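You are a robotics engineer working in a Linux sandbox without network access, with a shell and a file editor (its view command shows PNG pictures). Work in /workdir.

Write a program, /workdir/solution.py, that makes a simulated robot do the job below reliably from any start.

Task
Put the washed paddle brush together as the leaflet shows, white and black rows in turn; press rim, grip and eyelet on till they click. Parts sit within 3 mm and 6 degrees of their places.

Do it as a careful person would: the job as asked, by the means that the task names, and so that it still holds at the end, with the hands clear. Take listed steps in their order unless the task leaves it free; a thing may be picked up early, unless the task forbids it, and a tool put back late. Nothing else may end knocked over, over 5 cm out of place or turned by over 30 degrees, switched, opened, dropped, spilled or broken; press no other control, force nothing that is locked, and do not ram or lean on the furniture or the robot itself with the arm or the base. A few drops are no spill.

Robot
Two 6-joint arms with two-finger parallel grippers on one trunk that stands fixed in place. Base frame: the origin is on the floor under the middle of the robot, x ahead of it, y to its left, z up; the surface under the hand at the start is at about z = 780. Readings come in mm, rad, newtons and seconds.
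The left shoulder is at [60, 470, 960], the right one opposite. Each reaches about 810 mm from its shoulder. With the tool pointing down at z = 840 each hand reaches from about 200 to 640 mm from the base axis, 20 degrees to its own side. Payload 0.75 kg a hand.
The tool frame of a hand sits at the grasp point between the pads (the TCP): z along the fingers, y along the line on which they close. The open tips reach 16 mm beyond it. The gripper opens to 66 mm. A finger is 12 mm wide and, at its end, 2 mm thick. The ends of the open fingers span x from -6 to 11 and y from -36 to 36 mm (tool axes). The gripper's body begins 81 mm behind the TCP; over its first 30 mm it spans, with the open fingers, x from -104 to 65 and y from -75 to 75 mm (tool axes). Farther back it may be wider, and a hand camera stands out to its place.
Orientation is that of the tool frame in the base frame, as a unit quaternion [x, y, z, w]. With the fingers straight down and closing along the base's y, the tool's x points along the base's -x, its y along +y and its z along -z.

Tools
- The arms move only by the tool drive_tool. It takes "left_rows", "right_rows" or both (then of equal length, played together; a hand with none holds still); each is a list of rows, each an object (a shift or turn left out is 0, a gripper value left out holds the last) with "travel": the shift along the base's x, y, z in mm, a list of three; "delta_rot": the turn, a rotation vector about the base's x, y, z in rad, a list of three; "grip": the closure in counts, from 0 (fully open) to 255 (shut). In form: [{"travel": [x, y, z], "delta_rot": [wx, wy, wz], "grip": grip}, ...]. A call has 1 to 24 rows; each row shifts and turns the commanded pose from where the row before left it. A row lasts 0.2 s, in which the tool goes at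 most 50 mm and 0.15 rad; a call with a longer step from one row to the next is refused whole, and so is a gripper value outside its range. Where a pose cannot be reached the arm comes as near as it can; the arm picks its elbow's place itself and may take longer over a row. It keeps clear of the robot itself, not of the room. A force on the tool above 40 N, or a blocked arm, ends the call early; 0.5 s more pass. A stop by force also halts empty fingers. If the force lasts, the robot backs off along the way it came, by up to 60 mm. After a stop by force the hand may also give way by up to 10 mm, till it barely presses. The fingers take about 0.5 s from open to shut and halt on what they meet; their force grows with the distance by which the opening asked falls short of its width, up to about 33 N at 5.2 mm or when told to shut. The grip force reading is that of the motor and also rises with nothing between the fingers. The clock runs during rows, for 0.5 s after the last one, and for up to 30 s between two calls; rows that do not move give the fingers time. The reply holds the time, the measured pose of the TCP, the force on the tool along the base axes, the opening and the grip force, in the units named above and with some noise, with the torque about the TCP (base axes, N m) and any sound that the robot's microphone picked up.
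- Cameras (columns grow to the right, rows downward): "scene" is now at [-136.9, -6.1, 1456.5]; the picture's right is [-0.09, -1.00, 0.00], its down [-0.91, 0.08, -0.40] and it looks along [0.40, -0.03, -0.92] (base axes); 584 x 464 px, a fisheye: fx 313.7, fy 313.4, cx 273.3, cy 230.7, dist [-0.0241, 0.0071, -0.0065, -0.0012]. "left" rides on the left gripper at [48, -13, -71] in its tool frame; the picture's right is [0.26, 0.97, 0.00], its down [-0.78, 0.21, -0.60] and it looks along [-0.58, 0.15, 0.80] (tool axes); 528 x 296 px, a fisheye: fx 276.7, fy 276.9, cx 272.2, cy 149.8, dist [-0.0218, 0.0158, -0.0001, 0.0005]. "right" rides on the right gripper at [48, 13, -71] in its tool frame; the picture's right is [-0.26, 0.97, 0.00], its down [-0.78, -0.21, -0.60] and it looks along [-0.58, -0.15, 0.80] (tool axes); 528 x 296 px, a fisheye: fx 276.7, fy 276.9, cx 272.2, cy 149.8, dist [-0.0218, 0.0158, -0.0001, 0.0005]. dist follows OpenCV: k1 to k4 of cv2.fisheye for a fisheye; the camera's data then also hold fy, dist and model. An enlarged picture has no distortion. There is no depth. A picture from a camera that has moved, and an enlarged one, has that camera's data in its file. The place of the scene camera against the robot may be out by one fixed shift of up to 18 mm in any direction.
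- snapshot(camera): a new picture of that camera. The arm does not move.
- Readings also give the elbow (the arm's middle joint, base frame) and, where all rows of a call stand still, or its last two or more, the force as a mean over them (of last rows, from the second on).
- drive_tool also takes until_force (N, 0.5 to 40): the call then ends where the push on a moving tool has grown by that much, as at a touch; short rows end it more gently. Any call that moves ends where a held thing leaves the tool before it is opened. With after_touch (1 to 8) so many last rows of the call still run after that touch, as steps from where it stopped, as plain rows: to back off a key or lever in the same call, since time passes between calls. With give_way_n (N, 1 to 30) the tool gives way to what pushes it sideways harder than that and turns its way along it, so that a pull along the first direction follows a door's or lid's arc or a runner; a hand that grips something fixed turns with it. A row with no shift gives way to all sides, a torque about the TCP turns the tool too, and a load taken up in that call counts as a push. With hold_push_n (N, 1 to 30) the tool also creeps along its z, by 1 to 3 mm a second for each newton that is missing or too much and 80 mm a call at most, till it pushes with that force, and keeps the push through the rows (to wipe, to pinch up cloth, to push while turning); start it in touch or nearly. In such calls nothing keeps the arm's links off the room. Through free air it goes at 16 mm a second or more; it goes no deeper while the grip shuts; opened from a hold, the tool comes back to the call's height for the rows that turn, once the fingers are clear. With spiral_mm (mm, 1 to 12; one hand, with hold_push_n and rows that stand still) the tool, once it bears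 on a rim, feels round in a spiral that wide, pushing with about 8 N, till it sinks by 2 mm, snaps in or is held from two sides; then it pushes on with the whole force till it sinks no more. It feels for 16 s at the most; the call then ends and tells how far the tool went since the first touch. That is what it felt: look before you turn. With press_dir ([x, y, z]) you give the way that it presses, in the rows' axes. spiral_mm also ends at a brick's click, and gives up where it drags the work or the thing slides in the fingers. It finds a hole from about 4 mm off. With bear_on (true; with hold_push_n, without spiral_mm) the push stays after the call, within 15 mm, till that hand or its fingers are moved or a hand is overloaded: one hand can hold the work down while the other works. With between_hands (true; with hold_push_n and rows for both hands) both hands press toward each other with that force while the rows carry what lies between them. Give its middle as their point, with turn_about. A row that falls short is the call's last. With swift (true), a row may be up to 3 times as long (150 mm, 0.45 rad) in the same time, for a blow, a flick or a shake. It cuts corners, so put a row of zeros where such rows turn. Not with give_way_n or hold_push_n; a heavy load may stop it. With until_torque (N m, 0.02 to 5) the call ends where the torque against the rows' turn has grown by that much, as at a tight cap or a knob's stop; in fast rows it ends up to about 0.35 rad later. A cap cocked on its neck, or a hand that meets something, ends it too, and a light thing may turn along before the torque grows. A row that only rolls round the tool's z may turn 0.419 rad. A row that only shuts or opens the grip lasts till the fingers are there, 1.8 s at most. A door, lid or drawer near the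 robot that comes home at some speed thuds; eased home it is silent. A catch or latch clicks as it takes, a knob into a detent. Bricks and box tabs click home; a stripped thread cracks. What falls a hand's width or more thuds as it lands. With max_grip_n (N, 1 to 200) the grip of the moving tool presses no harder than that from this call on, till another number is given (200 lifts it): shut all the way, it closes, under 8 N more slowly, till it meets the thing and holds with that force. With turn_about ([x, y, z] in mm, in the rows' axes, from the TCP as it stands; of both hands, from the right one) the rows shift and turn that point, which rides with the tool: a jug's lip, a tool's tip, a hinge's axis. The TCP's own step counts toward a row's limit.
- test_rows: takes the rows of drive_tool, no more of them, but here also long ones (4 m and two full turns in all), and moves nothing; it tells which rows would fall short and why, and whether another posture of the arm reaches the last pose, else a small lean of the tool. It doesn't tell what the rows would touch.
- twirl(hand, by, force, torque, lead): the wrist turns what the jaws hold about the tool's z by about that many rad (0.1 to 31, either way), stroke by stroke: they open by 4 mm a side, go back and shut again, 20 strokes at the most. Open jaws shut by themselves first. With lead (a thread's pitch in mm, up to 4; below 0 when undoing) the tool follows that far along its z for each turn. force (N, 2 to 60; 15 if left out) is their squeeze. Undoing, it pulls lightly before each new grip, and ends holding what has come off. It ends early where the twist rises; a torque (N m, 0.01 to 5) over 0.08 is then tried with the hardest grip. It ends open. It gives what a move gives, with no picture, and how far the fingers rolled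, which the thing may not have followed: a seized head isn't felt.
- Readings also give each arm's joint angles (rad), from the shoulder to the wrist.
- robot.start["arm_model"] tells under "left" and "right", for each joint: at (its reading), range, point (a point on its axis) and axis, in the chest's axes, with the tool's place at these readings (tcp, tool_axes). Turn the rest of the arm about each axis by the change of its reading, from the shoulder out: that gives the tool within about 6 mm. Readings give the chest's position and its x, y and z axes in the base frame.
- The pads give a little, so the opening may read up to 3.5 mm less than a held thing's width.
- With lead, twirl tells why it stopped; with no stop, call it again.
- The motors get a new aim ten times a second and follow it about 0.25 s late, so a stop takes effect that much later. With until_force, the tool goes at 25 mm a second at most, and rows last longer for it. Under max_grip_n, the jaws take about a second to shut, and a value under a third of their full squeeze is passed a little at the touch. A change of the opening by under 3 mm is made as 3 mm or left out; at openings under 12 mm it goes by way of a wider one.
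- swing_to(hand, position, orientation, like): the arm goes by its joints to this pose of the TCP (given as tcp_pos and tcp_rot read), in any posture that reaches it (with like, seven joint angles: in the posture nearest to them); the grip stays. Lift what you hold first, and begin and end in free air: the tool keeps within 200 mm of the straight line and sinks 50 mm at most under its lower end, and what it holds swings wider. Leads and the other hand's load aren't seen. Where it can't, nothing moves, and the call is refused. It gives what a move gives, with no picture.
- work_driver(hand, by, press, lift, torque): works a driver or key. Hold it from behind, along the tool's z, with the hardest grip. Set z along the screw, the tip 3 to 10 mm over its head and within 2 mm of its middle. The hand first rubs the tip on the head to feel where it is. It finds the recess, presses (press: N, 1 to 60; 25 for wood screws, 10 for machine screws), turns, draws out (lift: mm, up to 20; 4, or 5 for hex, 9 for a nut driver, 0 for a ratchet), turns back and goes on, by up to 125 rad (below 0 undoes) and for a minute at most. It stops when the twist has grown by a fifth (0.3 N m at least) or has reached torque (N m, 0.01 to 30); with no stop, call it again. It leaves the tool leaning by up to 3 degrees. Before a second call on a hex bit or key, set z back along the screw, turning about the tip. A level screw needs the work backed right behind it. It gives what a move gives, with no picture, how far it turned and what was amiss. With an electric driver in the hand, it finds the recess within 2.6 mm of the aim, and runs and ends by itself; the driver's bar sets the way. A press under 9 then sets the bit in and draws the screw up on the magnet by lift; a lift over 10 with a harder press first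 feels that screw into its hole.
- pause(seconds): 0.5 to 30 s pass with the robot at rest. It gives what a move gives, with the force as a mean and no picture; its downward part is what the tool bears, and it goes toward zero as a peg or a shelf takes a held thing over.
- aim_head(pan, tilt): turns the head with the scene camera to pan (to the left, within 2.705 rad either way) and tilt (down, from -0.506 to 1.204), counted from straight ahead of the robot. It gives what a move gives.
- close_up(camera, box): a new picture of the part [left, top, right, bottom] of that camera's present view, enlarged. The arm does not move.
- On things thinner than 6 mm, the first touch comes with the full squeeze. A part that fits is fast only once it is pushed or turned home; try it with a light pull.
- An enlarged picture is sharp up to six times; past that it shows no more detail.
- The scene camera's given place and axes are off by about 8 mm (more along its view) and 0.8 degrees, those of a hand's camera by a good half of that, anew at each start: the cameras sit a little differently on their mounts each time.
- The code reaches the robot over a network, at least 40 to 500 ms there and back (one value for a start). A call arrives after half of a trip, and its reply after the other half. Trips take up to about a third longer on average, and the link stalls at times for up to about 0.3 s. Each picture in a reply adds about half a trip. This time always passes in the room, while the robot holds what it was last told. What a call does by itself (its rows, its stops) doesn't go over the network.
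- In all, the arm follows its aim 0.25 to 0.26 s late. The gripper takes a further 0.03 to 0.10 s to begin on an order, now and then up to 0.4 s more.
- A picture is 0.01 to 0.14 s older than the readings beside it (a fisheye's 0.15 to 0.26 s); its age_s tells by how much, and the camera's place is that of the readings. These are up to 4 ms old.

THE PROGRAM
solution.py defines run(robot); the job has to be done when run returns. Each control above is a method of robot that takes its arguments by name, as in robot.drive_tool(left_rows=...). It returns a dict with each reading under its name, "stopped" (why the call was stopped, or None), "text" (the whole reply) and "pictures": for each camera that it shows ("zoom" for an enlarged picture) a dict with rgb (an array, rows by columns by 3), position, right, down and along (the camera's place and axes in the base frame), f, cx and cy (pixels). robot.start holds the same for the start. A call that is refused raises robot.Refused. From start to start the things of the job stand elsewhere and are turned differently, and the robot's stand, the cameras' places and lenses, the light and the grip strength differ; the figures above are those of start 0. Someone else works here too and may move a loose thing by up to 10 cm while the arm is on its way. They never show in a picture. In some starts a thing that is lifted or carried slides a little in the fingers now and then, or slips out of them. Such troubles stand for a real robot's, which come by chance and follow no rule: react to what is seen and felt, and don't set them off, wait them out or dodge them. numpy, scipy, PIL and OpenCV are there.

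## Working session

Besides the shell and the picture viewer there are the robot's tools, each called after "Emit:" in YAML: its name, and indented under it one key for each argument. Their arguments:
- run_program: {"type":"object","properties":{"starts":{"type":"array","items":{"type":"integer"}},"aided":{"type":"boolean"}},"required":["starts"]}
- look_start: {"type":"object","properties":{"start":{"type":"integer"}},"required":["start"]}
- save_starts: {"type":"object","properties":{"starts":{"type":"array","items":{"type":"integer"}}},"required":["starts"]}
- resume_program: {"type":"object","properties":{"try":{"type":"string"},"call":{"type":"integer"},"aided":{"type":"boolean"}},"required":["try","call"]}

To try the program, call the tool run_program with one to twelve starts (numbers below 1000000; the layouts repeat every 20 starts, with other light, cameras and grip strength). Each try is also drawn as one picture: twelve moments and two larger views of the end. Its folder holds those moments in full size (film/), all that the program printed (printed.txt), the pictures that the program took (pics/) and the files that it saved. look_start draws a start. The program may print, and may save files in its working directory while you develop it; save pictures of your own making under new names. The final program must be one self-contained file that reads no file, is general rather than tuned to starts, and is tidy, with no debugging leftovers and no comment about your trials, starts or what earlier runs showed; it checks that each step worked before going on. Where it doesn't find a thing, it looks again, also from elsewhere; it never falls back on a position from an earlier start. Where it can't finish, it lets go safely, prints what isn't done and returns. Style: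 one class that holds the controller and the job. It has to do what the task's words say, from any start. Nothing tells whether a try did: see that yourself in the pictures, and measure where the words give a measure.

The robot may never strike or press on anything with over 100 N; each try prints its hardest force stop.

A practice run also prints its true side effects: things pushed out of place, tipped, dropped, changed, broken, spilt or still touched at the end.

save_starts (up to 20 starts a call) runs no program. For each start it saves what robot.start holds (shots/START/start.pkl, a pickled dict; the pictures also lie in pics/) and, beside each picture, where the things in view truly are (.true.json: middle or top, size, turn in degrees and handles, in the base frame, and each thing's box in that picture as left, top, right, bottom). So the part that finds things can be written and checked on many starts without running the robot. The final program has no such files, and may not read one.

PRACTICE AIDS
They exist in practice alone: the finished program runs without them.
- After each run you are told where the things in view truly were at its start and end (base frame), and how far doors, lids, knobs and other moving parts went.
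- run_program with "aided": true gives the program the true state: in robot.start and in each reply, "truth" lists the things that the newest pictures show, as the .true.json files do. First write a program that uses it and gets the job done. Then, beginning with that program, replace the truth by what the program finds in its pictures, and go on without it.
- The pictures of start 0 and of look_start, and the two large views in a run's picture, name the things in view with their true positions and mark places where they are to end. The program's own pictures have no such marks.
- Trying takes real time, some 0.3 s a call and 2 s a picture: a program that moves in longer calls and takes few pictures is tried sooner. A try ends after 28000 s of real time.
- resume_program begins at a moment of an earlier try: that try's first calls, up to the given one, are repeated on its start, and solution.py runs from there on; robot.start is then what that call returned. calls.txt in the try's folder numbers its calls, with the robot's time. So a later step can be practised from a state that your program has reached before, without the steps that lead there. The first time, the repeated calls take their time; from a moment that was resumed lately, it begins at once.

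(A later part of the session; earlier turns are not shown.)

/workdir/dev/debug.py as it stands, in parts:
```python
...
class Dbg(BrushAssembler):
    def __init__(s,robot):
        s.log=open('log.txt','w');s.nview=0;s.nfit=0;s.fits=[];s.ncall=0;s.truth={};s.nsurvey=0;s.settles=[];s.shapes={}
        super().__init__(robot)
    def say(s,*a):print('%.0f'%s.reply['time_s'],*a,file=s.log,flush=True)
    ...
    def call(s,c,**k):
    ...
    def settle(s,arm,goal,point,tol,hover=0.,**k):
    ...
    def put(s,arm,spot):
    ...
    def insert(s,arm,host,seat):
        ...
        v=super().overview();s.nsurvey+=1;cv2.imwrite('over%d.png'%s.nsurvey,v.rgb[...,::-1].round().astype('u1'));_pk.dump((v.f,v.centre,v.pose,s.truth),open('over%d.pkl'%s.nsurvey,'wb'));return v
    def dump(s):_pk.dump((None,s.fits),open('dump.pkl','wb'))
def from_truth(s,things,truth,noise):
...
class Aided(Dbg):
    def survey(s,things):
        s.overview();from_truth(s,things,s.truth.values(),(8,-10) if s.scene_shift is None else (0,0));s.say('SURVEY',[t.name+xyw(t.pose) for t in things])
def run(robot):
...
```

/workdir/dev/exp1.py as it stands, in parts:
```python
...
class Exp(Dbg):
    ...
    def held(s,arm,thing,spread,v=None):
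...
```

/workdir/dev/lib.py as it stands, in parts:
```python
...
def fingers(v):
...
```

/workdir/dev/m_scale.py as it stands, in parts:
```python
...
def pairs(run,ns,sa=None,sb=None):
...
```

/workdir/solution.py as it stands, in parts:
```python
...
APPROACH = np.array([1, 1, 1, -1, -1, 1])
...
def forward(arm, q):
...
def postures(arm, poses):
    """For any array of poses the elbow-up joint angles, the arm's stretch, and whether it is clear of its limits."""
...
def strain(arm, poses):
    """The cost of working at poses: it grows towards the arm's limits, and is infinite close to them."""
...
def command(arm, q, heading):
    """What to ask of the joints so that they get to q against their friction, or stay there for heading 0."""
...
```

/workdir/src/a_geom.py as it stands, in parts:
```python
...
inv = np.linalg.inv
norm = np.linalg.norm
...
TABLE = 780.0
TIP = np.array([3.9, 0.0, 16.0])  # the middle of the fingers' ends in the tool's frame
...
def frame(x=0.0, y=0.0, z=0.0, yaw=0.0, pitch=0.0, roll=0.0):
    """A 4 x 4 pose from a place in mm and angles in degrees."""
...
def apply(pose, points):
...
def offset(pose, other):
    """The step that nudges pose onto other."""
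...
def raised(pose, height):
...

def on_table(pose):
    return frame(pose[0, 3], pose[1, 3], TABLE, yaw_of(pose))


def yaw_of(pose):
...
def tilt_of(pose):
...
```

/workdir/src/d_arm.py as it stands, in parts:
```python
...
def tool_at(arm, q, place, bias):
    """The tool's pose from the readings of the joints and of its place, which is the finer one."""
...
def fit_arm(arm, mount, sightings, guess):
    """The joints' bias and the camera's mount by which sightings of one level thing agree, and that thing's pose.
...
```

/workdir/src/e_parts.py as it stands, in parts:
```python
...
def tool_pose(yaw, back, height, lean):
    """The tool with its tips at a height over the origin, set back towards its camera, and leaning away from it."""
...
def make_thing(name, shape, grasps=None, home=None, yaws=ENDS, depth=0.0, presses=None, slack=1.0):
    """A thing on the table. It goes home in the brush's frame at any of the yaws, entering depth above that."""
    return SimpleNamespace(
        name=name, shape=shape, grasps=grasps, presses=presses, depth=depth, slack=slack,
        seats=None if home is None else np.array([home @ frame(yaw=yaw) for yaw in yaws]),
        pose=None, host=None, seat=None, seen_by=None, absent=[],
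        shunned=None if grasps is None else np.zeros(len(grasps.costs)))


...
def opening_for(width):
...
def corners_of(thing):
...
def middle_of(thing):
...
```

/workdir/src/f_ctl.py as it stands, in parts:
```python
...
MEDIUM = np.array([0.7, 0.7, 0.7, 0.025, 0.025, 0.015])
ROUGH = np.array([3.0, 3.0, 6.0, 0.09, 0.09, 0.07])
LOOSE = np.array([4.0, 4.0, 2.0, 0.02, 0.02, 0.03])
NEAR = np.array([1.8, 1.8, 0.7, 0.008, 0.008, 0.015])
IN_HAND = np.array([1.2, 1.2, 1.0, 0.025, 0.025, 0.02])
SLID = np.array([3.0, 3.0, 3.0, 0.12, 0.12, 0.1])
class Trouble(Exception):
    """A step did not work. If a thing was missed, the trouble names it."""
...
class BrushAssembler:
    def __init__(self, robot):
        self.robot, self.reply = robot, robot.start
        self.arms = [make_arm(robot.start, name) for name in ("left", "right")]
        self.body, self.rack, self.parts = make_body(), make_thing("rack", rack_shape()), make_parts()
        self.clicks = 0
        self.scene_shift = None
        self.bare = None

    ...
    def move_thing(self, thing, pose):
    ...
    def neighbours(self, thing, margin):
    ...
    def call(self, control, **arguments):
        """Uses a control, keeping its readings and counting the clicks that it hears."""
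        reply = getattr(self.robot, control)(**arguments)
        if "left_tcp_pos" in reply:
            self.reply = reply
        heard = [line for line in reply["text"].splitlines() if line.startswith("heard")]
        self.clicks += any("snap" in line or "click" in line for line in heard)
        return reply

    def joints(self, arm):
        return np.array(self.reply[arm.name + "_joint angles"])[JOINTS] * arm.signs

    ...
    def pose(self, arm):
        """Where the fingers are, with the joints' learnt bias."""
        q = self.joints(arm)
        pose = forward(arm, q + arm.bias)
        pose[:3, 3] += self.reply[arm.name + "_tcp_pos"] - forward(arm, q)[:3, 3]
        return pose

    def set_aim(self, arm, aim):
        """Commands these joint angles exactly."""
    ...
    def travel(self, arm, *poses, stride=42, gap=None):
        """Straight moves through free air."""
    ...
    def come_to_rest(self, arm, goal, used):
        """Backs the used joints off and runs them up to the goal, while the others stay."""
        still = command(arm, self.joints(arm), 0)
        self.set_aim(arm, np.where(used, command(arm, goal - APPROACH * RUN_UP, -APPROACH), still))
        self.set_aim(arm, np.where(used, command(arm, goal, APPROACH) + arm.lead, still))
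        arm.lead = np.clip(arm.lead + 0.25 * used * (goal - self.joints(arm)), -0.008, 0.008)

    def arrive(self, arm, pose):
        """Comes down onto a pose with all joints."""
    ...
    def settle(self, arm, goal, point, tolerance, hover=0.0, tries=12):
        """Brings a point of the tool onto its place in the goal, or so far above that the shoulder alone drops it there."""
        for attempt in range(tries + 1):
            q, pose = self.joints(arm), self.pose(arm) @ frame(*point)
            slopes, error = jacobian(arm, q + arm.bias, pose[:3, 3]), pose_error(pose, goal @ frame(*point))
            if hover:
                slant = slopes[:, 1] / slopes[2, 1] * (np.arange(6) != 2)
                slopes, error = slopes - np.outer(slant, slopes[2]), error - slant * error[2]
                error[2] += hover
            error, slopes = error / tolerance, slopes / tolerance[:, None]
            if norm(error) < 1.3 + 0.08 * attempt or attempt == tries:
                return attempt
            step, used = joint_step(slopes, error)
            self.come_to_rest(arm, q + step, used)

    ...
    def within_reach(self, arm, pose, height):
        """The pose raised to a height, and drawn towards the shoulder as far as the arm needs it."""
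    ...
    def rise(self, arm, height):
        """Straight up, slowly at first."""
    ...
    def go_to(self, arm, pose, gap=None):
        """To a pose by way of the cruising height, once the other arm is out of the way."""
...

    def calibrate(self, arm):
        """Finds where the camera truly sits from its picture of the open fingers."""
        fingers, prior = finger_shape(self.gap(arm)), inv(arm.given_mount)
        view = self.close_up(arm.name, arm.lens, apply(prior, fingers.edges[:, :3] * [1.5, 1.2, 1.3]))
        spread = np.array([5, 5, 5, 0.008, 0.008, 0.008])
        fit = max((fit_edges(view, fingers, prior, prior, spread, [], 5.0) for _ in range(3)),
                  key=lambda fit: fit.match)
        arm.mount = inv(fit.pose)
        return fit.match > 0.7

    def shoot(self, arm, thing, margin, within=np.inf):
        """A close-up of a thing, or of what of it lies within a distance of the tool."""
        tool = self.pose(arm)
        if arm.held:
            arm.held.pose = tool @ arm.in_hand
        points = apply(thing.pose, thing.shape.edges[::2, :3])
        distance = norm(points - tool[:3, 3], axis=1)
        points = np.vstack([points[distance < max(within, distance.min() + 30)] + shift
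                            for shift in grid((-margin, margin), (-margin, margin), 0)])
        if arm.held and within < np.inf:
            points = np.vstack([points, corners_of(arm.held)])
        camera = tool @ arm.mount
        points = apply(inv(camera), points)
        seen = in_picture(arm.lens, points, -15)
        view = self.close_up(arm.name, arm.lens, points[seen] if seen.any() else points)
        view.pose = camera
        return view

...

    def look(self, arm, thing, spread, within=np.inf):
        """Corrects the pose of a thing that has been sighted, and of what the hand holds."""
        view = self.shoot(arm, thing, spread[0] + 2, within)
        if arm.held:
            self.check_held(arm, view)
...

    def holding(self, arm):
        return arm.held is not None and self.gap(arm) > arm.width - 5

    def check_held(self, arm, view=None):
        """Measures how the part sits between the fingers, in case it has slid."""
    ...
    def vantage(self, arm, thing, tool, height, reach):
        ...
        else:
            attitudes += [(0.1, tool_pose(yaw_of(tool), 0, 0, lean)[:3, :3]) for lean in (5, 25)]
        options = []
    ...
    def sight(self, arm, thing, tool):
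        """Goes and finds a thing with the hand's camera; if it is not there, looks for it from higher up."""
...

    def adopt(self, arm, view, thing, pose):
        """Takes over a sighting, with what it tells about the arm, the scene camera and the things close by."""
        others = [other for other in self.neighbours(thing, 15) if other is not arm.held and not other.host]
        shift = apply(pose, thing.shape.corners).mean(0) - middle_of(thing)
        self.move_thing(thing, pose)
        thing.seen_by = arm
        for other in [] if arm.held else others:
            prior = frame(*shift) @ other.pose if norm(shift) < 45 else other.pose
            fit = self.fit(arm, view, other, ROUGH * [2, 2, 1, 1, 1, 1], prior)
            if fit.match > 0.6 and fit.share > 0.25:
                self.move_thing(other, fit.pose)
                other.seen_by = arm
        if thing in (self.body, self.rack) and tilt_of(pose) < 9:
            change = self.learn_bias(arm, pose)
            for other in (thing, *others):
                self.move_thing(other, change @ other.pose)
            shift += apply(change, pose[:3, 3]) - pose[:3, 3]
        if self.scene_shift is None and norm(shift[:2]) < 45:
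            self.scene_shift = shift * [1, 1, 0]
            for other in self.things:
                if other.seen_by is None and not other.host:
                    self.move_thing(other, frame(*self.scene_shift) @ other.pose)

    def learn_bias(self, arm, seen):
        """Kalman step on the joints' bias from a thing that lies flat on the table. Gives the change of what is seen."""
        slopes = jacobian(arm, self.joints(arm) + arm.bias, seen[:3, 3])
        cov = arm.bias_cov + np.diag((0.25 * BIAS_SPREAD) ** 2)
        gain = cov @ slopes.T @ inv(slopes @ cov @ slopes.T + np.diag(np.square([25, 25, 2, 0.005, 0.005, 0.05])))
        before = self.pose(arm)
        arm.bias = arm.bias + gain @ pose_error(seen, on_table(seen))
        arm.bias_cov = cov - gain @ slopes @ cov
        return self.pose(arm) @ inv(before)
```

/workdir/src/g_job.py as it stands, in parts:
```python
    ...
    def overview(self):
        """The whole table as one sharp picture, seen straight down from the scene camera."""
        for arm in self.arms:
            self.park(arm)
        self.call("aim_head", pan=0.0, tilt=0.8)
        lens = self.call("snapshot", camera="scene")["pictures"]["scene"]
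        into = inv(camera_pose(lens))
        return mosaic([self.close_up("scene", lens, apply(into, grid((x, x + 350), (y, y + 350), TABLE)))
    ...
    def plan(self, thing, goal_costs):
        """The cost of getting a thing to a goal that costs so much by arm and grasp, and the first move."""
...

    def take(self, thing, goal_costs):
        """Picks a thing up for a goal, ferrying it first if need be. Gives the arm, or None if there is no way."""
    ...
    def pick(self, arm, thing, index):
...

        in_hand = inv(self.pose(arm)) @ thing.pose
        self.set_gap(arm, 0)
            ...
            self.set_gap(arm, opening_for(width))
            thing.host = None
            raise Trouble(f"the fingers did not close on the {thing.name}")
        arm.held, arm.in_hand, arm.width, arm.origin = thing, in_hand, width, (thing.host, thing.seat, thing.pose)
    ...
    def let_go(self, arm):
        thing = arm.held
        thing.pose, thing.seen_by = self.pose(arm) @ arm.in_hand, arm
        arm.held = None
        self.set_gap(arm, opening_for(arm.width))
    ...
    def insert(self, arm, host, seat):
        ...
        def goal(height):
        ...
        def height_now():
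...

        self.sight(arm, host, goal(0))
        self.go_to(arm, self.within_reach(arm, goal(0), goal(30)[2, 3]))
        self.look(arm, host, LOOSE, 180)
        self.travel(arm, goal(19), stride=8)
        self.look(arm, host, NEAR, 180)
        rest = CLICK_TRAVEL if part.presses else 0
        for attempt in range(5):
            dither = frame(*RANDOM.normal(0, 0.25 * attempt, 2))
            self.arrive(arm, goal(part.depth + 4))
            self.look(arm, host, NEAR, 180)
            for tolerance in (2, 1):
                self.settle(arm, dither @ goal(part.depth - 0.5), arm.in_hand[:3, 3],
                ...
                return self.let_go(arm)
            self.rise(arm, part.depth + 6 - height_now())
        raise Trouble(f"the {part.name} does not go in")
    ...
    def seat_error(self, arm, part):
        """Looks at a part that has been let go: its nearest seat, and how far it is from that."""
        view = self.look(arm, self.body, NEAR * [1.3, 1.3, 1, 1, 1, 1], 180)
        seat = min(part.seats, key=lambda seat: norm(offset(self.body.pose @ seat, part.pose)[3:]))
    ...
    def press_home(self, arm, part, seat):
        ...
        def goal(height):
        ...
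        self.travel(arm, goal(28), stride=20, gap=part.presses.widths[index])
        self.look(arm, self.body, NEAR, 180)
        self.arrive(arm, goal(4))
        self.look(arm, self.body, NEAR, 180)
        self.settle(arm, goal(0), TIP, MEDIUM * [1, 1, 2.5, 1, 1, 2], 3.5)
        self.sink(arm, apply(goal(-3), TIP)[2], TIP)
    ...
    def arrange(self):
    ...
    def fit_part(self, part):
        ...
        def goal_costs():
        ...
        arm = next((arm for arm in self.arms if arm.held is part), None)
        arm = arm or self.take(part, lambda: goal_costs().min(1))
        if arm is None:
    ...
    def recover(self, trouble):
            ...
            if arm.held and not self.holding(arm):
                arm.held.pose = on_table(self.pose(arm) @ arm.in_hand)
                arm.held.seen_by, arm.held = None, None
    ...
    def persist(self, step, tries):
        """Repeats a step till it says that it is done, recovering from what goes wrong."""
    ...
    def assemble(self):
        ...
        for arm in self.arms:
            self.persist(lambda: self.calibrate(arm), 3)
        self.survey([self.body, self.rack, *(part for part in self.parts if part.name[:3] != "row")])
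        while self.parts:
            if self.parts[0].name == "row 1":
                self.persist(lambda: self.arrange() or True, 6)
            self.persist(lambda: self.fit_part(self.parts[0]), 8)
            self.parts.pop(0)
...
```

```bash
cd /workdir && python3 - <<'EOF'
def sub(path,pairs):
    s=open(path).read()
    for a,b in pairs:
        assert s.count(a)==1,(path,a,s.count(a))
        s=s.replace(a,b)
    open(path,'w').write(s)
def cut(path,start,end,new):
    s=open(path).read();i=s.index(start);j=s.index(end,i) if end else len(s)
    open(path,'w').write(s[:i]+new+s[j:])
open('dev/ed.py','w').write('''
def sub(path,*pairs):
    path='/workdir/'+path;s=open(path).read()
    for a,b in zip(pairs[::2],pairs[1::2]):
        assert s.count(a)==1,(path,a,s.count(a))
        s=s.replace(a,b)
    open(path,'w').write(s)
def cut(path,start,end,new):
    path='/workdir/'+path;s=open(path).read();assert s.count(start)==1,(start,s.count(start));i=s.index(start);j=s.index(end,i) if end else len(s)
    open(path,'w').write(s[:i]+new+s[j:])
''')
EOF
python3 - <<'EOF'
import sys;sys.path.insert(0,'/workdir/dev')
from ed import *
sub('src/a_geom.py','''def on_table(pose):
    return frame(pose[0, 3], pose[1, 3], TABLE, yaw_of(pose))''','''def levelled(pose, height=TABLE):
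    return frame(pose[0, 3], pose[1, 3], height, yaw_of(pose))''')
sub('src/e_parts.py','pose=None, host=None, seat=None, seen_by=None, absent=[],','pose=None, level=None, host=None, seat=None, seen_by=None, absent=[],')
F='src/f_ctl.py'
sub(F,'''LOOSE = np.array([4.0, 4.0, 2.0, 0.02, 0.02, 0.03])
NEAR = np.array([1.8, 1.8, 0.7, 0.008, 0.008, 0.015])
''','''LOOSE = np.array([2.4, 2.4, 1.2, 0.01, 0.01, 0.02])
NEAR = np.array([1.2, 1.2, 0.7, 0.006, 0.006, 0.01])
TIGHT = np.array([0.4, 0.4, 0.4, 0.004, 0.004, 0.003])
''',
'''        self.clicks = 0
''','''        self.clicks = 0
        self.resting = False
''',
'''        if "left_tcp_pos" in reply:
            self.reply = reply
''','''        if "left_tcp_pos" in reply:
            self.reply, self.resting = reply, control == "pause"
''',
'''    def joints(self, arm):''','''    def rest(self):
        """The joints creep on for a moment after a move, and a picture is older than its readings."""
        if not self.resting:
            self.call("pause", seconds=0.6)

    def joints(self, arm):''',
'''        """Where the fingers are, with the joints' learnt bias."""
        q = self.joints(arm)
        pose = forward(arm, q + arm.bias)
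        pose[:3, 3] += self.reply[arm.name + "_tcp_pos"] - forward(arm, q)[:3, 3]
        return pose
''','''        return tool_at(arm, self.joints(arm), self.reply[arm.name + "_tcp_pos"], arm.bias)
''',
'''        self.set_aim(arm, np.where(used, command(arm, goal, APPROACH) + arm.lead, still))
''','''        self.set_aim(arm, np.where(used, command(arm, goal, APPROACH) + arm.lead, still))
        self.rest()
''',
'''        for attempt in range(tries + 1):
''','''        self.rest()
        for attempt in range(tries + 1):
''',
'''    def calibrate(self, arm):
        """Finds where the camera truly sits from its picture of the open fingers."""
''','''    def find_fingers(self, arm):
        """Finds where the camera truly sits from its picture of the open fingers."""
        self.rest()
''',
'''        tool = self.pose(arm)
        if arm.held:
            arm.held.pose = tool''','''        self.rest()
        tool = self.pose(arm)
        if arm.held:
            arm.held.pose = tool''',
"tool_pose(yaw_of(tool), 0, 0, lean)","tool_pose(yaw_of(tool) + 180, 0, 0, lean)")
cut(F,'    def look(self','    def holding','''    def refit(self, arm, thing, spread):
        """Takes a picture, checks what the hand holds in it, and fits a thing that has been sighted."""
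        view = self.shoot(arm, thing, spread[0] + 3, 180)
        if arm.held:
            self.check_held(arm, view)
        level = thing.level is not None and spread is not TIGHT
        return view, self.fit(arm, view, thing, spread, levelled(thing.pose, thing.level) if level else None)

    def look(self, arm, thing, spread):
        """Corrects the pose of a thing that has been sighted."""
        view, fit = self.refit(arm, thing, spread)
        if fit.share > 0.07:
            if fit.match < 0.42:
                thing.seen_by = None
                raise Trouble(f"the {thing.name} is not where it was")
            self.move_thing(thing, fit.pose)
        return view

    def approach(self, arm, thing, goal, height, gap=None):
        """Goes to a height over a pose in a thing's frame, and makes sure that the thing is still there."""
        self.go_to(arm, self.within_reach(arm, thing.pose @ goal, (thing.pose @ goal)[2, 3] + height), gap)
        fit = self.refit(arm, thing, LOOSE)[1]
        if fit.share > 0.07 and (fit.match < 0.66 or norm(fit.pose[:3, 3] - thing.pose[:3, 3]) > 6):
            before = thing.pose
            self.sight(arm, thing, thing.pose @ goal)
            if norm(thing.pose[:3, 3] - before[:3, 3]) > 15:
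                raise Trouble(f"the {thing.name} has moved")
            self.go_to(arm, self.within_reach(arm, thing.pose @ goal, (thing.pose @ goal)[2, 3] + height), gap)
        elif fit.share > 0.07:
            self.move_thing(thing, fit.pose)

''')
cut(F,'    def adopt(self',None,'''    def adopt(self, arm, view, thing, pose):
        """Takes over a sighting, with what it tells about the things close by."""
        others = [other for other in self.neighbours(thing, 15) if other is not arm.held and not other.host]
        shift = apply(pose, thing.shape.corners).mean(0) - middle_of(thing)
        self.place(arm, thing, pose)
        for other in [] if arm.held else others:
            if other.seen_by is not arm:
                prior = frame(*shift) @ other.pose if norm(shift) < 45 else other.pose
                fit = self.fit(arm, view, other, ROUGH * [2, 2, 1, 1, 1, 1], prior)
                if fit.match > 0.6 and fit.share > 0.25:
                    self.move_thing(other, fit.pose)

    def place(self, arm, thing, pose):
        self.move_thing(thing, pose)
        thing.seen_by = arm
        thing.level = pose[2, 3] if thing in (self.body, self.rack) and tilt_of(pose) < 2 else None

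    def calibrate(self, arm):
        """Learns the bias of an arm's joints by looking at one level thing from all sides."""
        circle = np.array([tool_pose(yaw, 15, 58, lean) for lean in (-15, 5, 25) for yaw in range(0, 360, 15)])
        options = [self.rack, self.body] + [part for part in self.parts if part.name == "rim"]
        thing = max(options, key=lambda thing: (strain(arm, frame(*middle_of(thing)[:2], TABLE) @ circle) < 3).mean()
                    - 0.2 * (thing is self.body))
        surveyed = middle_of(thing)
        self.sight(arm, thing, frame(*surveyed) @ tool_pose(0, 0, 0, 10))
        poses = frame(*middle_of(thing)[:2], TABLE) @ circle
        costs, rolls, leans = strain(arm, poses), postures(arm, poses)[0][:, 5], np.repeat([-1, 0, 1], 24)
        mount, sightings, guess = arm.mount, [], levelled(thing.pose, TABLE + 8 * (thing.name == "rim"))
        for count, roll in enumerate(np.linspace(-2.4, 2.4, 8) * (np.sign(self.joints(arm)[5]) or 1)):
            self.go_to(arm, poses[np.argmin(0.3 * costs + 2 * np.abs(rolls + roll) + leans * (-1) ** count)])
            view = self.shoot(arm, thing, 15)
            fit = self.fit(arm, view, thing, ROUGH * (2 if len(sightings) < 2 else 0.7))
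            if fit.match > 0.66:
                sightings.append((self.joints(arm), self.reply[arm.name + "_tcp_pos"], inv(view.pose) @ fit.pose))
                arm.bias, arm.mount, pose, errors = fit_arm(arm, mount, sightings, guess)
                self.place(arm, thing, pose)
        if len(sightings) < 5 or np.sum(errors < 5) < 5:
            arm.bias, arm.mount, thing.seen_by = np.zeros(6), mount, None
            return False
        shift = (middle_of(thing) - surveyed) * [1, 1, 0]
        if norm(shift) < 45:
            self.scene_shift = self.scene_shift + shift
            for other in self.things:
                if other.seen_by is None and not other.host:
                    self.move_thing(other, frame(*shift) @ other.pose)
        return True
''')
sub(F,"self.scene_shift = None","self.scene_shift = np.zeros(3)")
G='src/g_job.py'
cut(G,'    def take(self','        in_hand = inv(self.pose(arm)) @ thing.pose','''    def take(self, thing, goal_costs, target=None):
        """Picks a thing up for a goal, ferrying it first if need be. Gives the arm, or None if there is no way.

        The target is looked at beforehand, while the hand is empty.
        """
        guide = thing.host or thing
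        for _ in range(12):
            cost, (arm, index, spot) = self.plan(thing, goal_costs())
            if cost > 40:
                if thing.host or thing.seen_by:
                    return None
                arm = min(self.arms, key=lambda arm: norm(middle_of(thing) - arm.shoulder))
                self.sight(arm, guide, levelled(thing.pose) @ tool_pose(0, 0, 0, 10))
            elif target and spot is None and target.seen_by is not arm:
                self.sight(arm, target, target.pose @ tool_pose(0, 0, 0, 10))
            elif guide.seen_by is not arm:
                self.sight(arm, guide, thing.pose @ thing.grasps.poses[index])
            else:
                self.pick(arm, thing, index)
                if spot is None:
                    arm.index = index
                    return arm
                self.put(arm, spot)
        raise Trouble(f"no grasp for the {thing.name} was found")

    def pick(self, arm, thing, index):
        guide, grasp, width = thing.host or thing, thing.grasps.poses[index], thing.grasps.widths[index]
        above = max(corners_of(thing)[:, 2].max() - apply(thing.pose @ grasp, TIP)[2], 0) + 7
        self.approach(arm, guide, inv(guide.pose) @ thing.pose @ grasp, above + 22, opening_for(width))
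        similar = norm(thing.grasps.poses[:, :3, 1] - grasp[:3, 1], axis=1) < 0.3
        thing.shunned = thing.shunned + similar * 0.5 + (np.arange(len(similar)) == index)
        self.travel(arm, raised(thing.pose @ grasp, above), stride=15)
        self.arrive(arm, raised(thing.pose @ grasp, 0.5))
        for _ in range(3):
            self.settle(arm, thing.pose @ grasp, TIP, MEDIUM, tries=5)
            self.look(arm, guide, NEAR)
            miss = offset(thing.pose @ grasp @ frame(*TIP), self.pose(arm) @ frame(*TIP))[:3]
            if norm(miss) < 1.6:
                break
        if norm(miss) > 3:
            guide.seen_by = None
            raise Trouble(f"the fingers do not get down to the {thing.name}")

''')
sub(G,'''            thing.host = None
            raise Trouble(f"the fingers did not''','''            guide.seen_by = None
            raise Trouble(f"the fingers did not''',
'''        thing.pose, thing.seen_by = self.pose(arm) @ arm.in_hand, arm
''','''        thing.pose, thing.seen_by, thing.level = self.pose(arm) @ arm.in_hand, None, None
''',
'''        self.sight(arm, host, goal(0))
        self.go_to(arm, self.within_reach(arm, goal(0), goal(30)[2, 3]))
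        self.look(arm, host, LOOSE, 180)
        self.travel(arm, goal(19), stride=8)
        self.look(arm, host, NEAR, 180)
''','''        if host.seen_by is not arm:
            self.sight(arm, host, goal(0))
        self.approach(arm, host, seat @ inv(arm.in_hand), 30)
        self.travel(arm, goal(part.depth + 11), stride=8)
''',
'''            self.arrive(arm, goal(part.depth + 4))
            self.look(arm, host, NEAR, 180)
''','''            self.look(arm, host, LOOSE if attempt else NEAR)
            self.arrive(arm, goal(part.depth + 4))
''',
'''                    self.look(arm, host, NEAR, 180)
            self.sink''','''                    self.look(arm, host, TIGHT)
            self.rest()
            self.sink''',
"self.rise(arm, part.depth + 6 - height_now())","self.rise(arm, part.depth + 11 - height_now())",
"NEAR * [1.3, 1.3, 1, 1, 1, 1], 180)","LOOSE)",
'''        self.look(arm, self.body, NEAR, 180)
        self.arrive(arm, goal(4))
        self.look(arm, self.body, NEAR, 180)
''','''        self.look(arm, self.body, NEAR)
        self.arrive(arm, goal(4))
''',
"self.take(part, lambda: goal_costs().min(1))","self.take(part, lambda: goal_costs().min(1), self.body)",
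"on_table(self.pose(arm) @ arm.in_hand)","levelled(self.pose(arm) @ arm.in_hand)",
'''            self.persist(lambda: self.calibrate(arm), 3)
''','''            self.persist(lambda: self.find_fingers(arm), 3)
''',
'''        while self.parts:
            if self.parts[0].name == "row 1":
                self.persist(lambda: self.arrange() or True, 6)
''','''        for arm in self.arms:
            self.persist(lambda: self.calibrate(arm), 4)
        self.persist(lambda: self.arrange() or True, 6)
        while self.parts:
''')
sub('dev/debug.py',"(8,-10) if s.scene_shift is None else (0,0)","(8,-10)+s.scene_shift[:2]",
"    def dump(s)","""    def calibrate(s,arm):
        r=super().calibrate(arm);s.say('CAL',arm.name,r,(arm.bias*1e3).round(),s.scene_shift,'call',s.ncall);return r
    def come_to_rest(s,arm,goal,used):
        q=s.joints(arm);super().come_to_rest(arm,goal,used);q1=s.joints(arm);s.moves.append((arm.name,q,goal,used,q1,arm.lead.copy()))
    def dump(s)""","_pk.dump((None,s.fits)","_pk.dump((s.moves,s.fits)","s.shapes={}","s.moves=[]")
sub('dev/an9.py',"on_table","levelled")
EOF
./build.sh dev/debug.py && grep -n "on_table" solution.py; python3 dev/t4.py 2 2>&1 | tail -3
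```

```text
2 cus:1r0 [(332 -24 780 y150 t0) 4s] r:1l20 r:1l10 r:1l10 r:0l0 r:2l10 r:2l-10 r:1l0 rim:1r0 gri:1r0 eye:1r20
```

Emit:
run_program:
  starts: [2,4,5,6]
  aided: true

```text
start 2: the program ran to its end; ended at 1603 s after 1361 calls; force stops 1, the hardest at 43 N; side effects: none; picture: runs/021_start2/film.png
truly, at the start (base frame, mm): paddle brush body middle [461.0, -112.0, 785.0], turned -98.0 degrees; pin row middle [323.0, 222.0, 803.0], turned -76.0 degrees; bristle row middle [349.0, 117.0, 802.0], turned -76.0 degrees; pin row middle [330.0, 196.0, 803.0], turned -76.0 degrees; bristle row middle [355.0, 91.0, 802.0], turned -76.0 degrees; pin row middle [336.0, 170.0, 803.0], turned -76.0 degrees; bristle row middle [362.0, 65.0, 802.0], turned -76.0 degrees; pin row middle [343.0, 144.0, 803.0], turned -76.0 degrees; slotted cushion middle [404.0, -150.0, 790.0], turned -4.0 degrees; brush rim middle [418.0, -335.0, 793.0], turned -90.0 degrees; handle grip middle [298.0, -155.0, 786.0], turned -179.0 degrees; hanging eyelet middle [535.0, -154.0, 788.0], turned 139.0 degrees; drying rack middle [343.0, 144.0, 788.0], turned -76.0 degrees; brush parts board middle [430.0, -335.0, 787.0], turned -90.0 degrees; brush leaflet middle [696.0, -145.0, 913.0], turned -92.0 degrees
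truly, at the end (base frame, mm): paddle brush body middle [380.0, -35.0, 785.0], turned 168.0 degrees; pin row middle [359.0, -30.0, 799.0], turned -13.0 degrees; bristle row middle [346.0, -27.0, 798.0], turned -13.0 degrees; pin row middle [334.0, -24.0, 799.0], turned -12.0 degrees; bristle row middle [321.0, -22.0, 798.0], turned 167.0 degrees; pin row middle [308.0, -19.0, 799.0], turned 168.0 degrees; bristle row middle [296.0, -16.0, 798.0], turned 168.0 degrees; pin row middle [283.0, -13.0, 799.0], turned -13.0 degrees; slotted cushion middle [321.0, -22.0, 789.0], turned 167.0 degrees; brush rim middle [321.0, -22.0, 792.0], turned -13.0 degrees; handle grip middle [426.0, -45.0, 793.0], turned -12.0 degrees; hanging eyelet middle [477.0, -56.0, 789.0], turned 136.0 degrees; brush parts board middle [430.0, -335.0, 787.0], turned -90.0 degrees; drying rack middle [344.0, 145.0, 788.0], turned -76.0 degrees; tail comb middle [295.0, -720.0, 759.0], turned -82.0 degrees; sideboard top drawer middle [442.0, 302.0, 640.0], slid to 0.0 (shut 0.0, open 400.0)
truly, parts that move: sideboard top drawer slides from 0 (shut) to 400 (open) mm: 0 at the start, 0 to 0 on the way, 0 at the end; sideboard right door turns from 0 (shut) to 88 (open) degrees: 0 at the start, 0 to 0 on the way, 0 at the end
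329 s: the cushion does not go in
550 s: the row 1 does not go in
1108 s: the rim is not in its place
1280 s: the rim does not go in
1311 s: the rim is not in its place
done 2.2

start 4: the program ran to its end; ended at 1373 s after 1185 calls; force stops 0; side effects: pb row3 is still touched; pb row4 is still touched; picture: runs/021_start4/film.png
truly, at the start (base frame, mm): paddle brush body middle [524.0, -64.0, 785.0], turned -78.0 degrees; pin row middle [394.0, 253.0, 803.0], turned -83.0 degrees; bristle row middle [407.0, 146.0, 802.0], turned -83.0 degrees; pin row middle [397.0, 226.0, 803.0], turned -83.0 degrees; bristle row middle [410.0, 119.0, 802.0], turned -83.0 degrees; pin row middle [400.0, 199.0, 803.0], turned -83.0 degrees; bristle row middle [413.0, 92.0, 802.0], turned -83.0 degrees; pin row middle [404.0, 172.0, 803.0], turned -83.0 degrees; slotted cushion middle [564.0, -363.0, 792.0], turned 44.0 degrees; brush rim middle [468.0, -285.0, 793.0], turned -90.0 degrees; handle grip middle [391.0, -147.0, 786.0], turned 128.0 degrees; hanging eyelet middle [562.0, -219.0, 796.0], turned -6.0 degrees; brush parts board middle [480.0, -285.0, 787.0], turned -90.0 degrees; drying rack middle [404.0, 172.0, 788.0], turned -83.0 degrees
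truly, at the end (base frame, mm): paddle brush body middle [440.0, -61.0, 785.0], turned 145.0 degrees; pin row middle [423.0, -48.0, 799.0], turned -35.0 degrees; bristle row middle [412.0, -41.0, 798.0], turned -35.0 degrees; pin row middle [402.0, -33.0, 799.0], turned -35.0 degrees; bristle row middle [380.0, -42.0, 805.0], turned -34.0 degrees; pin row middle [380.0, -19.0, 799.0], turned 145.0 degrees; bristle row middle [415.0, 93.0, 802.0], turned -83.0 degrees; pin row middle [359.0, -3.0, 799.0], turned 145.0 degrees; slotted cushion middle [391.0, -26.0, 789.0], turned 145.0 degrees; brush rim middle [468.0, -285.0, 793.0], turned -90.0 degrees; handle grip middle [391.0, -147.0, 786.0], turned 128.0 degrees; drying rack middle [405.0, 173.0, 788.0], turned -83.0 degrees; brush parts board middle [480.0, -285.0, 787.0], turned -90.0 degrees; tail comb middle [345.0, -670.0, 759.0], turned -82.0 degrees; sideboard right door middle [302.0, -116.0, 459.0], turned to 0.0 degrees (shut 0.0, open 88.0); brush leaflet middle [775.0, -105.0, 913.0], turned -78.0 degrees
truly, parts that move: sideboard top drawer slides from 0 (shut) to 400 (open) mm: 0 at the start, 0 to 0 on the way, 0 at the end; sideboard right door turns from 0 (shut) to 88 (open) degrees: 0 at the start, 0 to 0 on the way, 0 at the end
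333 s: the cushion does not go in
348 s: the body is not where it was
881 s: the row 4 does not go in
969 s: the row 4 does not go in
1067 s: the row 4 does not go in
1163 s: the row 4 does not go in
1251 s: the row 4 does not go in
1329 s: the row 4 does not go in
1347 s: the body is not where it was
1373 s: the body is not where it was
^^^^^^^^^^
  File "solution.py", line 1124, in look
    raise Trouble(f"the {thing.name} is not where it was")
<run_path>.Trouble: the body is not where it was

start 5: the program ran to its end; ended at 1901 s after 1264 calls; force stops 1, the hardest at 40 N; side effects: none; picture: runs/021_start5/film.png
truly, at the start (base frame, mm): paddle brush body middle [467.0, -118.0, 785.0], turned -101.0 degrees; pin row middle [383.0, 224.0, 803.0], turned -85.0 degrees; bristle row middle [393.0, 117.0, 802.0], turned -85.0 degrees; pin row middle [385.0, 198.0, 803.0], turned -85.0 degrees; bristle row middle [396.0, 90.0, 802.0], turned -85.0 degrees; pin row middle [388.0, 171.0, 803.0], turned -85.0 degrees; bristle row middle [398.0, 63.0, 802.0], turned -85.0 degrees; pin row middle [391.0, 144.0, 803.0], turned -85.0 degrees; slotted cushion middle [421.0, -192.0, 792.0], turned 152.0 degrees; brush rim middle [413.0, -345.0, 793.0], turned -87.0 degrees; handle grip middle [384.0, -43.0, 786.0], turned 48.0 degrees; hanging eyelet middle [272.0, -405.0, 788.0], turned 124.0 degrees; drying rack middle [391.0, 144.0, 788.0], turned -85.0 degrees; brush parts board middle [425.0, -344.0, 787.0], turned -87.0 degrees
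truly, at the end (base frame, mm): paddle brush body middle [369.0, -167.0, 785.0], turned -29.0 degrees; pin row middle [389.0, -178.0, 799.0], turned 151.0 degrees; bristle row middle [400.0, -184.0, 798.0], turned 151.0 degrees; pin row middle [411.0, -191.0, 799.0], turned 151.0 degrees; bristle row middle [423.0, -196.0, 798.0], turned -29.0 degrees; pin row middle [434.0, -203.0, 799.0], turned 151.0 degrees; bristle row middle [445.0, -209.0, 798.0], turned -29.0 degrees; pin row middle [457.0, -215.0, 799.0], turned 151.0 degrees; slotted cushion middle [423.0, -196.0, 789.0], turned 151.0 degrees; brush rim middle [423.0, -197.0, 792.0], turned -29.0 degrees; handle grip middle [329.0, -145.0, 793.0], turned 151.0 degrees; hanging eyelet middle [283.0, -119.0, 789.0], turned -85.0 degrees; brush parts board middle [425.0, -344.0, 787.0], turned -87.0 degrees; tail comb middle [295.0, -720.0, 759.0], turned -82.0 degrees; drying rack middle [410.0, 147.0, 788.0], turned -74.0 degrees; sideboard top drawer middle [442.0, 302.0, 640.0], slid to 0.0 (shut 0.0, open 400.0)
truly, parts that move: sideboard top drawer slides from 0 (shut) to 400 (open) mm: 0 at the start, 0 to 0 on the way, 0 at the end; sideboard right door turns from 0 (shut) to 88 (open) degrees: 0 at the start, 0 to 0 on the way, 0 at the end
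334 s: the cushion does not go in
403 s: the rack has moved
998 s: the rim is not in its place
1191 s: the rim does not go in
1537 s: the eyelet is not in its place
1692 s: the eyelet is not in its place
1757 s: the body was not found
done 1.6

start 6: the program ran to its end; ended at 1757 s after 1231 calls; force stops 0; side effects: none; picture: runs/021_start6/film.png
truly, at the start (base frame, mm): paddle brush body middle [510.0, 55.0, 785.0], turned -90.0 degrees; pin row middle [378.0, 377.0, 803.0], turned -84.0 degrees; bristle row middle [389.0, 269.0, 802.0], turned -84.0 degrees; pin row middle [381.0, 350.0, 803.0], turned -84.0 degrees; bristle row middle [391.0, 242.0, 802.0], turned -84.0 degrees; pin row middle [383.0, 323.0, 803.0], turned -84.0 degrees; bristle row middle [394.0, 215.0, 802.0], turned -84.0 degrees; pin row middle [386.0, 296.0, 803.0], turned -84.0 degrees; slotted cushion middle [425.0, 104.0, 785.0], turned 103.0 degrees; brush rim middle [468.0, -188.0, 793.0], turned -91.0 degrees; handle grip middle [581.0, -73.0, 786.0], turned 18.0 degrees; hanging eyelet middle [583.0, 91.0, 788.0], turned -122.0 degrees; drying rack middle [386.0, 296.0, 788.0], turned -84.0 degrees; brush parts board middle [480.0, -188.0, 787.0], turned -91.0 degrees; hairbrush middle [674.0, 340.0, 796.0], turned 1.0 degrees; hairbrush middle [663.0, 486.0, 796.0], turned 9.0 degrees
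truly, at the end (base frame, mm): paddle brush body middle [344.0, -4.0, 785.0], turned -74.0 degrees; pin row middle [350.0, -24.0, 799.0], turned 106.0 degrees; bristle row middle [354.0, -37.0, 798.0], turned -74.0 degrees; pin row middle [357.0, -49.0, 799.0], turned -74.0 degrees; bristle row middle [398.0, 22.0, 782.0], turned -44.0 degrees; pin row middle [365.0, -75.0, 799.0], turned -74.0 degrees; bristle row middle [368.0, -87.0, 798.0], turned -74.0 degrees; pin row middle [372.0, -99.0, 799.0], turned -74.0 degrees; slotted cushion middle [361.0, -62.0, 789.0], turned 106.0 degrees; brush rim middle [361.0, -62.0, 792.0], turned 106.0 degrees; handle grip middle [332.0, 41.0, 793.0], turned 106.0 degrees; hanging eyelet middle [318.0, 92.0, 789.0], turned -167.0 degrees; drying rack middle [387.0, 294.0, 788.0], turned -84.0 degrees; tail comb middle [345.0, -570.0, 759.0], turned -82.0 degrees; brush parts board middle [480.0, -191.0, 787.0], turned -90.0 degrees; sideboard top drawer middle [492.0, 452.0, 640.0], slid to 0.0 (shut 0.0, open 400.0)
truly, parts that move: sideboard top drawer slides from 0 (shut) to 400 (open) mm: 0 at the start, 0 to 0 on the way, 0 at the end; sideboard right door turns from 0 (shut) to 88 (open) degrees: 0 at the start, 0 to 0 on the way, 0 at the end
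656 s: the row 4 does not go in
769 s: the row 4 does not go in
1045 s: the body is not where it was
1183 s: the body is not where it was
1253 s: the body is not where it was
done 2.1
```

```bash
cd /workdir && cat > dev/lg.sh <<'EOF'
#!/bin/bash
# lg.sh run start from_time to_time [exclude]
awk -v a=$3 -v b=$4 '$1>=a && $1<=b' /workdir/runs/$(printf %03d $1)_start$2/log.txt | grep -v "${5:-check\|<gene}" | sed 's/  */ /g;s/\[ /[/g;s/0\. /0 /g;s/-0 /0 /g' | cut -c1-120
EOF
chmod +x dev/lg.sh; dev/lg.sh 21 2 0 400 'check\|<gene\|searc'
```

```text
7 SURVEY ['body(461 -182 780 y-98 t0)', 'rack(351 134 780 y-76 t0)', 'cushion(412 -160 780 y-4 t0)', 'rim(426 -345 780 y
22 fit 4 calib rack 0.92 0.38 [4.5 -1.2 0.9 0.1 -1.7 0 ]
27 fit 5 calib rack 0.85 0.44 [0.9 -2.7 0.1 -1.4 0.4 -0.5]
32 fit 6 calib rack 0.82 0.61 [-0.8 -0.3 -0.3 -0.2 1.3 0.3]
36 fit 7 calib rack 0.76 0.54 [-0.2 0.3 -0.5 0.8 0.6 0 ]
40 fit 8 calib rack 0.87 0.47 [-0.5 0.4 0.1 -0.3 -0.1 -0.1]
45 fit 9 calib rack 0.87 0.56 [-0.5 0.2 0.1 -0.2 0.3 -0.2]
48 fit 10 calib rack 0.84 0.55 [0.3 -0.1 -0.1 -0.1 -0.2 0 ]
54 fit 11 calib rack 0.84 0.61 [0 0.1 0.2 -0.4 0.1 -0.2]
54 CAL left True [0 -4. -4. 34. 28. -41.] [-15. 5.6 0 ] call 40
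72 fit 15 calib rim 0.88 0.87 [1.9 4.3 1.8 0.5 0 -0.5]
76 fit 16 calib rim 0.91 0.75 [-1.6 0.9 1. 0.5 0.7 0.1]
81 fit 17 calib rim 0.90 0.89 [0 -0.2 0.3 0.1 -0.1 0.2]
85 fit 18 calib rim 0.91 0.84 [-0.9 -0.5 -0.7 -0.5 1.1 -0.1]
89 fit 19 calib rim 0.90 0.85 [-0.1 0.4 0.2 0 -0.3 0.1]
94 fit 20 calib rim 0.92 0.82 [-0.4 -0.1 -0.4 -0.1 -0.2 0 ]
98 fit 21 calib rim 0.90 0.89 [0 0.2 0.3 -0.2 -0.1 -0.1]
103 fit 22 calib rim 0.85 0.74 [-0.1 0.1 -0.3 0.1 -0.4 0 ]
103 CAL right True [0 1. 4. 52. 10 -19.] [-9.2 2. 0 ] call 70
103 SPOT (332 -24 780 y165 t0) 4s
112 fit 26 adopt cushion 0.85 0.85 [3.4 0 4.3 0.1 -4.8 -0.4]
112 fit 27 adopt eyelet 0.74 0.85 [-4.2 -2.7 -3.9 1.3 -1.9 0 ]
112 PICK right body (454 -179 775 y-98 t3) grasp 4 lean 0 stretch 541 call 73
121 fit 28 refit body 0.52 0.55 [3.1 0.1 2.6 0.1 -0.5 -0.1]
127 fit 32 adopt cushion 0.83 0.89 [1.1 0.9 1.2 -5.4 0.3 -0.4]
127 fit 33 adopt eyelet 0.65 0.18 [0.6 -3.3 0.8 0.6 0.5 0 ]
144 settle 2 [-0.5 -0.2 -0.6 0.3 0.2 0 ]
144 fit 34 refit body 0.55 0.59 [0.4 -1.1 0.6 0 -0.1 0 ]
150 settle 2 [0.1 0 0 0.5 -0.2 0.2]
150 fit 35 refit body 0.55 0.57 [-0.3 -0.1 0.5 0 -0.2 -0.2]
156 held 23.8 [-0.8 -0.1 0.2 1. -0.4 0 ]
156 PUT body (332 -24 780 y165 t0)
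171 sunk put 2.2 9.3
176 put [-0.2 2.1 0.2 0.5 0 0.1]
179 fit 43 adopt rack 0.79 0.69 [2.5 11.5 -2.3 -1.8 -0.3 -0.5]
179 fit 44 adopt cushion 0.93 0.61 [5.2 -4.9 -6.2 5.3 4.9 -3.5]
179 fit 45 adopt grip 0.78 0.68 [-4.4 -0.7 -3.1 -1.8 -1. -0.5]
187 PICK right cushion (411 -165 780 y-9 t0) grasp 13 lean 0 stretch 473 call 119
191 fit 49 refit cushion 0.83 0.88 [-0.4 0.3 0 -0.1 0.3 0.2]
198 settle 1 [-0.6 -0.3 -0.4 -0.5 0 0.2]
198 fit 50 refit cushion 0.85 0.88 [0 0.1 -0.1 0 0 -0.1]
205 held 47.9 [0 0.1 0.3 -0.3 -0.6 -0.2]
205 INSERT cushion (333 -26 778 y165 t2) stretch 527 call 135
213 fit 54 refit body 0.78 0.49 [-1.1 0.5 0 -0.1 0 -0.2]
216 fit 56 refit body 0.75 0.60 [0.1 -0.1 0.1 -0.1 0.1 0.1]
222 settle 1 [-0.2 -1.2 -3.5 -0.5 0 -0.1]
222 fit 58 refit body 0.71 0.56 [0.2 -0.3 0 0 0 0.1]
222 settle 0 [-0.3 -0.9 -3.6 -0.6 -0.1 0 ]
224 sunk insert [-0.1 -1.6 5.2 -0.6 -0.3 0 ] 13.8
227 fit 60 refit body 0.75 0.56 [-0.3 0.5 0.1 -0.1 0.1 0.5]
236 settle 2 [-0.3 -0.9 -3.8 -0.4 0.6 -0.1]
236 fit 62 refit body 0.65 0.56 [-0.2 0 0.1 0 0 0 ]
242 settle 2 [-0.8 -1. -4.1 -0.5 0 0 ]
244 sunk insert [-0.9 -1.6 5.4 -0.2 -0.3 0 ] 10.7
246 fit 64 refit body 0.76 0.56 [-1.9 0.7 0.3 0 -0.2 0.5]
253 settle 1 [-0.4 -0.9 -3.1 -0.6 -0.1 0.1]
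253 fit 66 refit body 0.73 0.55 [-0.3 0.1 0 0 -0.1 0 ]
273 settle 7 [-0.4 -1.3 -3.6 -0.6 -0.1 -0.1]
274 sunk insert [0.5 -2.5 4.7 -0.5 -0.3 0 ] 11.2
277 fit 68 refit body 0.77 0.55 [0.2 -0.4 0.2 0 -0.2 0.1]
289 settle 3 [0 -1.4 -3. -0.5 0.2 0.1]
289 fit 70 refit body 0.75 0.58 [-0.9 0.1 0.2 0 0 0 ]
298 settle 3 [-0.1 -1. -3.3 -0.2 0.2 0 ]
300 sunk insert [-0.2 -0.7 4.2 -0.3 0 0.1] 10.7
302 fit 72 refit body 0.77 0.55 [-1.2 0.8 0.5 -0.1 0 1. ]
311 settle 2 [-0.4 -0.2 -2.5 0 -0.5 -0.1]
311 fit 74 refit body 0.76 0.60 [0.3 0.3 -0.2 0 -0.1 0 ]
326 settle 5 [-0.6 -1.3 -3.3 -0.3 -0.2 0.3]
327 sunk insert [0.9 -0.6 3.7 -0.3 -0.4 -0.3] 10.4
329 TROUBLE the cushion does not go in call 258
333 INSERT cushion (337 -29 779 y167 t2) stretch 523 call 261
335 fit 76 refit body 0.77 0.53 [0.2 -0.6 -0.1 -0.1 0 0.1]
338 fit 78 refit body 0.76 0.60 [-0.6 -0.1 0 -0.1 0 -0.1]
353 settle 4 [-0.8 -1.4 -4.5 -0.7 -0.1 -0.2]
353 fit 80 refit body 0.53 0.56 [-0.1 -0.2 0.1 0 0 0.1]
353 settle 0 [-0.5 -1.2 -4.4 -0.8 -0.4 -0.1]
355 sunk insert [-0.5 -2.4 6. -0.6 -0.6 0.2] 12.6
357 fit 82 refit body 0.82 0.61 [0 3.5 0.8 -0.2 -0.3 1.8]
366 settle 2 [-0.4 -0.8 -3.4 -0.7 -0.1 -0.1]
366 fit 84 refit body 0.78 0.55 [-0.5 0 0.2 0 0 0 ]
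381 settle 5 [-0.1 -0.6 -3.2 -0.6 -0.1 -0.1]
382 sunk insert [0.9 -0.6 1.9 -0.4 -0.5 0.4] 7.9
386 fit 86 refit body 0.82 0.61 [0.3 0.4 0.3 -0.1 -0.2 0.3]
398 settle 3 [-0.3 -0.8 -2.9 -0.2 -0.3 -0.2]
398 fit 88 refit body 0.81 0.61 [0 -0.1 0 0 0 0 ]
398 settle 0 [-0.3 -0.7 -2.8 0 -0.3 -0.1]
400 sunk insert [1. 0.7 1.6 0.2 -0.6 0.2] 6.9
```

```bash
cd /workdir && dev/lg.sh 21 2 104 190 | grep searc; python3 dev/show.py 3 1 21_2 23c 28c 35c 40c 41c 56c
```

```text
112 fit 23 searc body 0.77 0.90 [-1.3 2.9 -5.4 -1.9 1.9 -0.4]
112 fit 24 searc body 0.69 0.90 [1. 5.6 -11.9 -0.8 5.4 1. ]
112 fit 25 searc body 0.72 0.90 [0.3 0.8 -0.2 -3.7 0.6 -0.9]
127 fit 29 searc body 0.75 0.88 [1.6 1.7 2.8 -0.9 -0.4 0.6]
127 fit 30 searc body 0.76 0.88 [1.3 1.6 2.9 -1. -0.4 0.6]
127 fit 31 searc body 0.66 0.87 [5.9 2.8 1.9 -1.7 2.6 3. ]
179 fit 40 searc body 0.79 0.85 [-1.2 -0.8 -2.7 1.4 0.9 -0.1]
179 fit 41 searc body 0.78 0.85 [-1. -0.4 -2.2 1.9 0.8 0 ]
179 fit 42 searc body 0.77 0.85 [-1.5 -1.5 -3.6 1.2 1.1 -0.3]
187 fit 46 searc cushion 0.90 0.85 [-0.7 -1.6 -0.6 0.1 -0.4 -0.2]
187 fit 47 searc cushion 0.90 0.85 [-0.7 -1.6 -0.6 0.1 -0.4 -0.2]
187 fit 48 searc cushion 0.90 0.85 [-0.7 -1.6 -0.6 0.1 -0.4 -0.2]
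```

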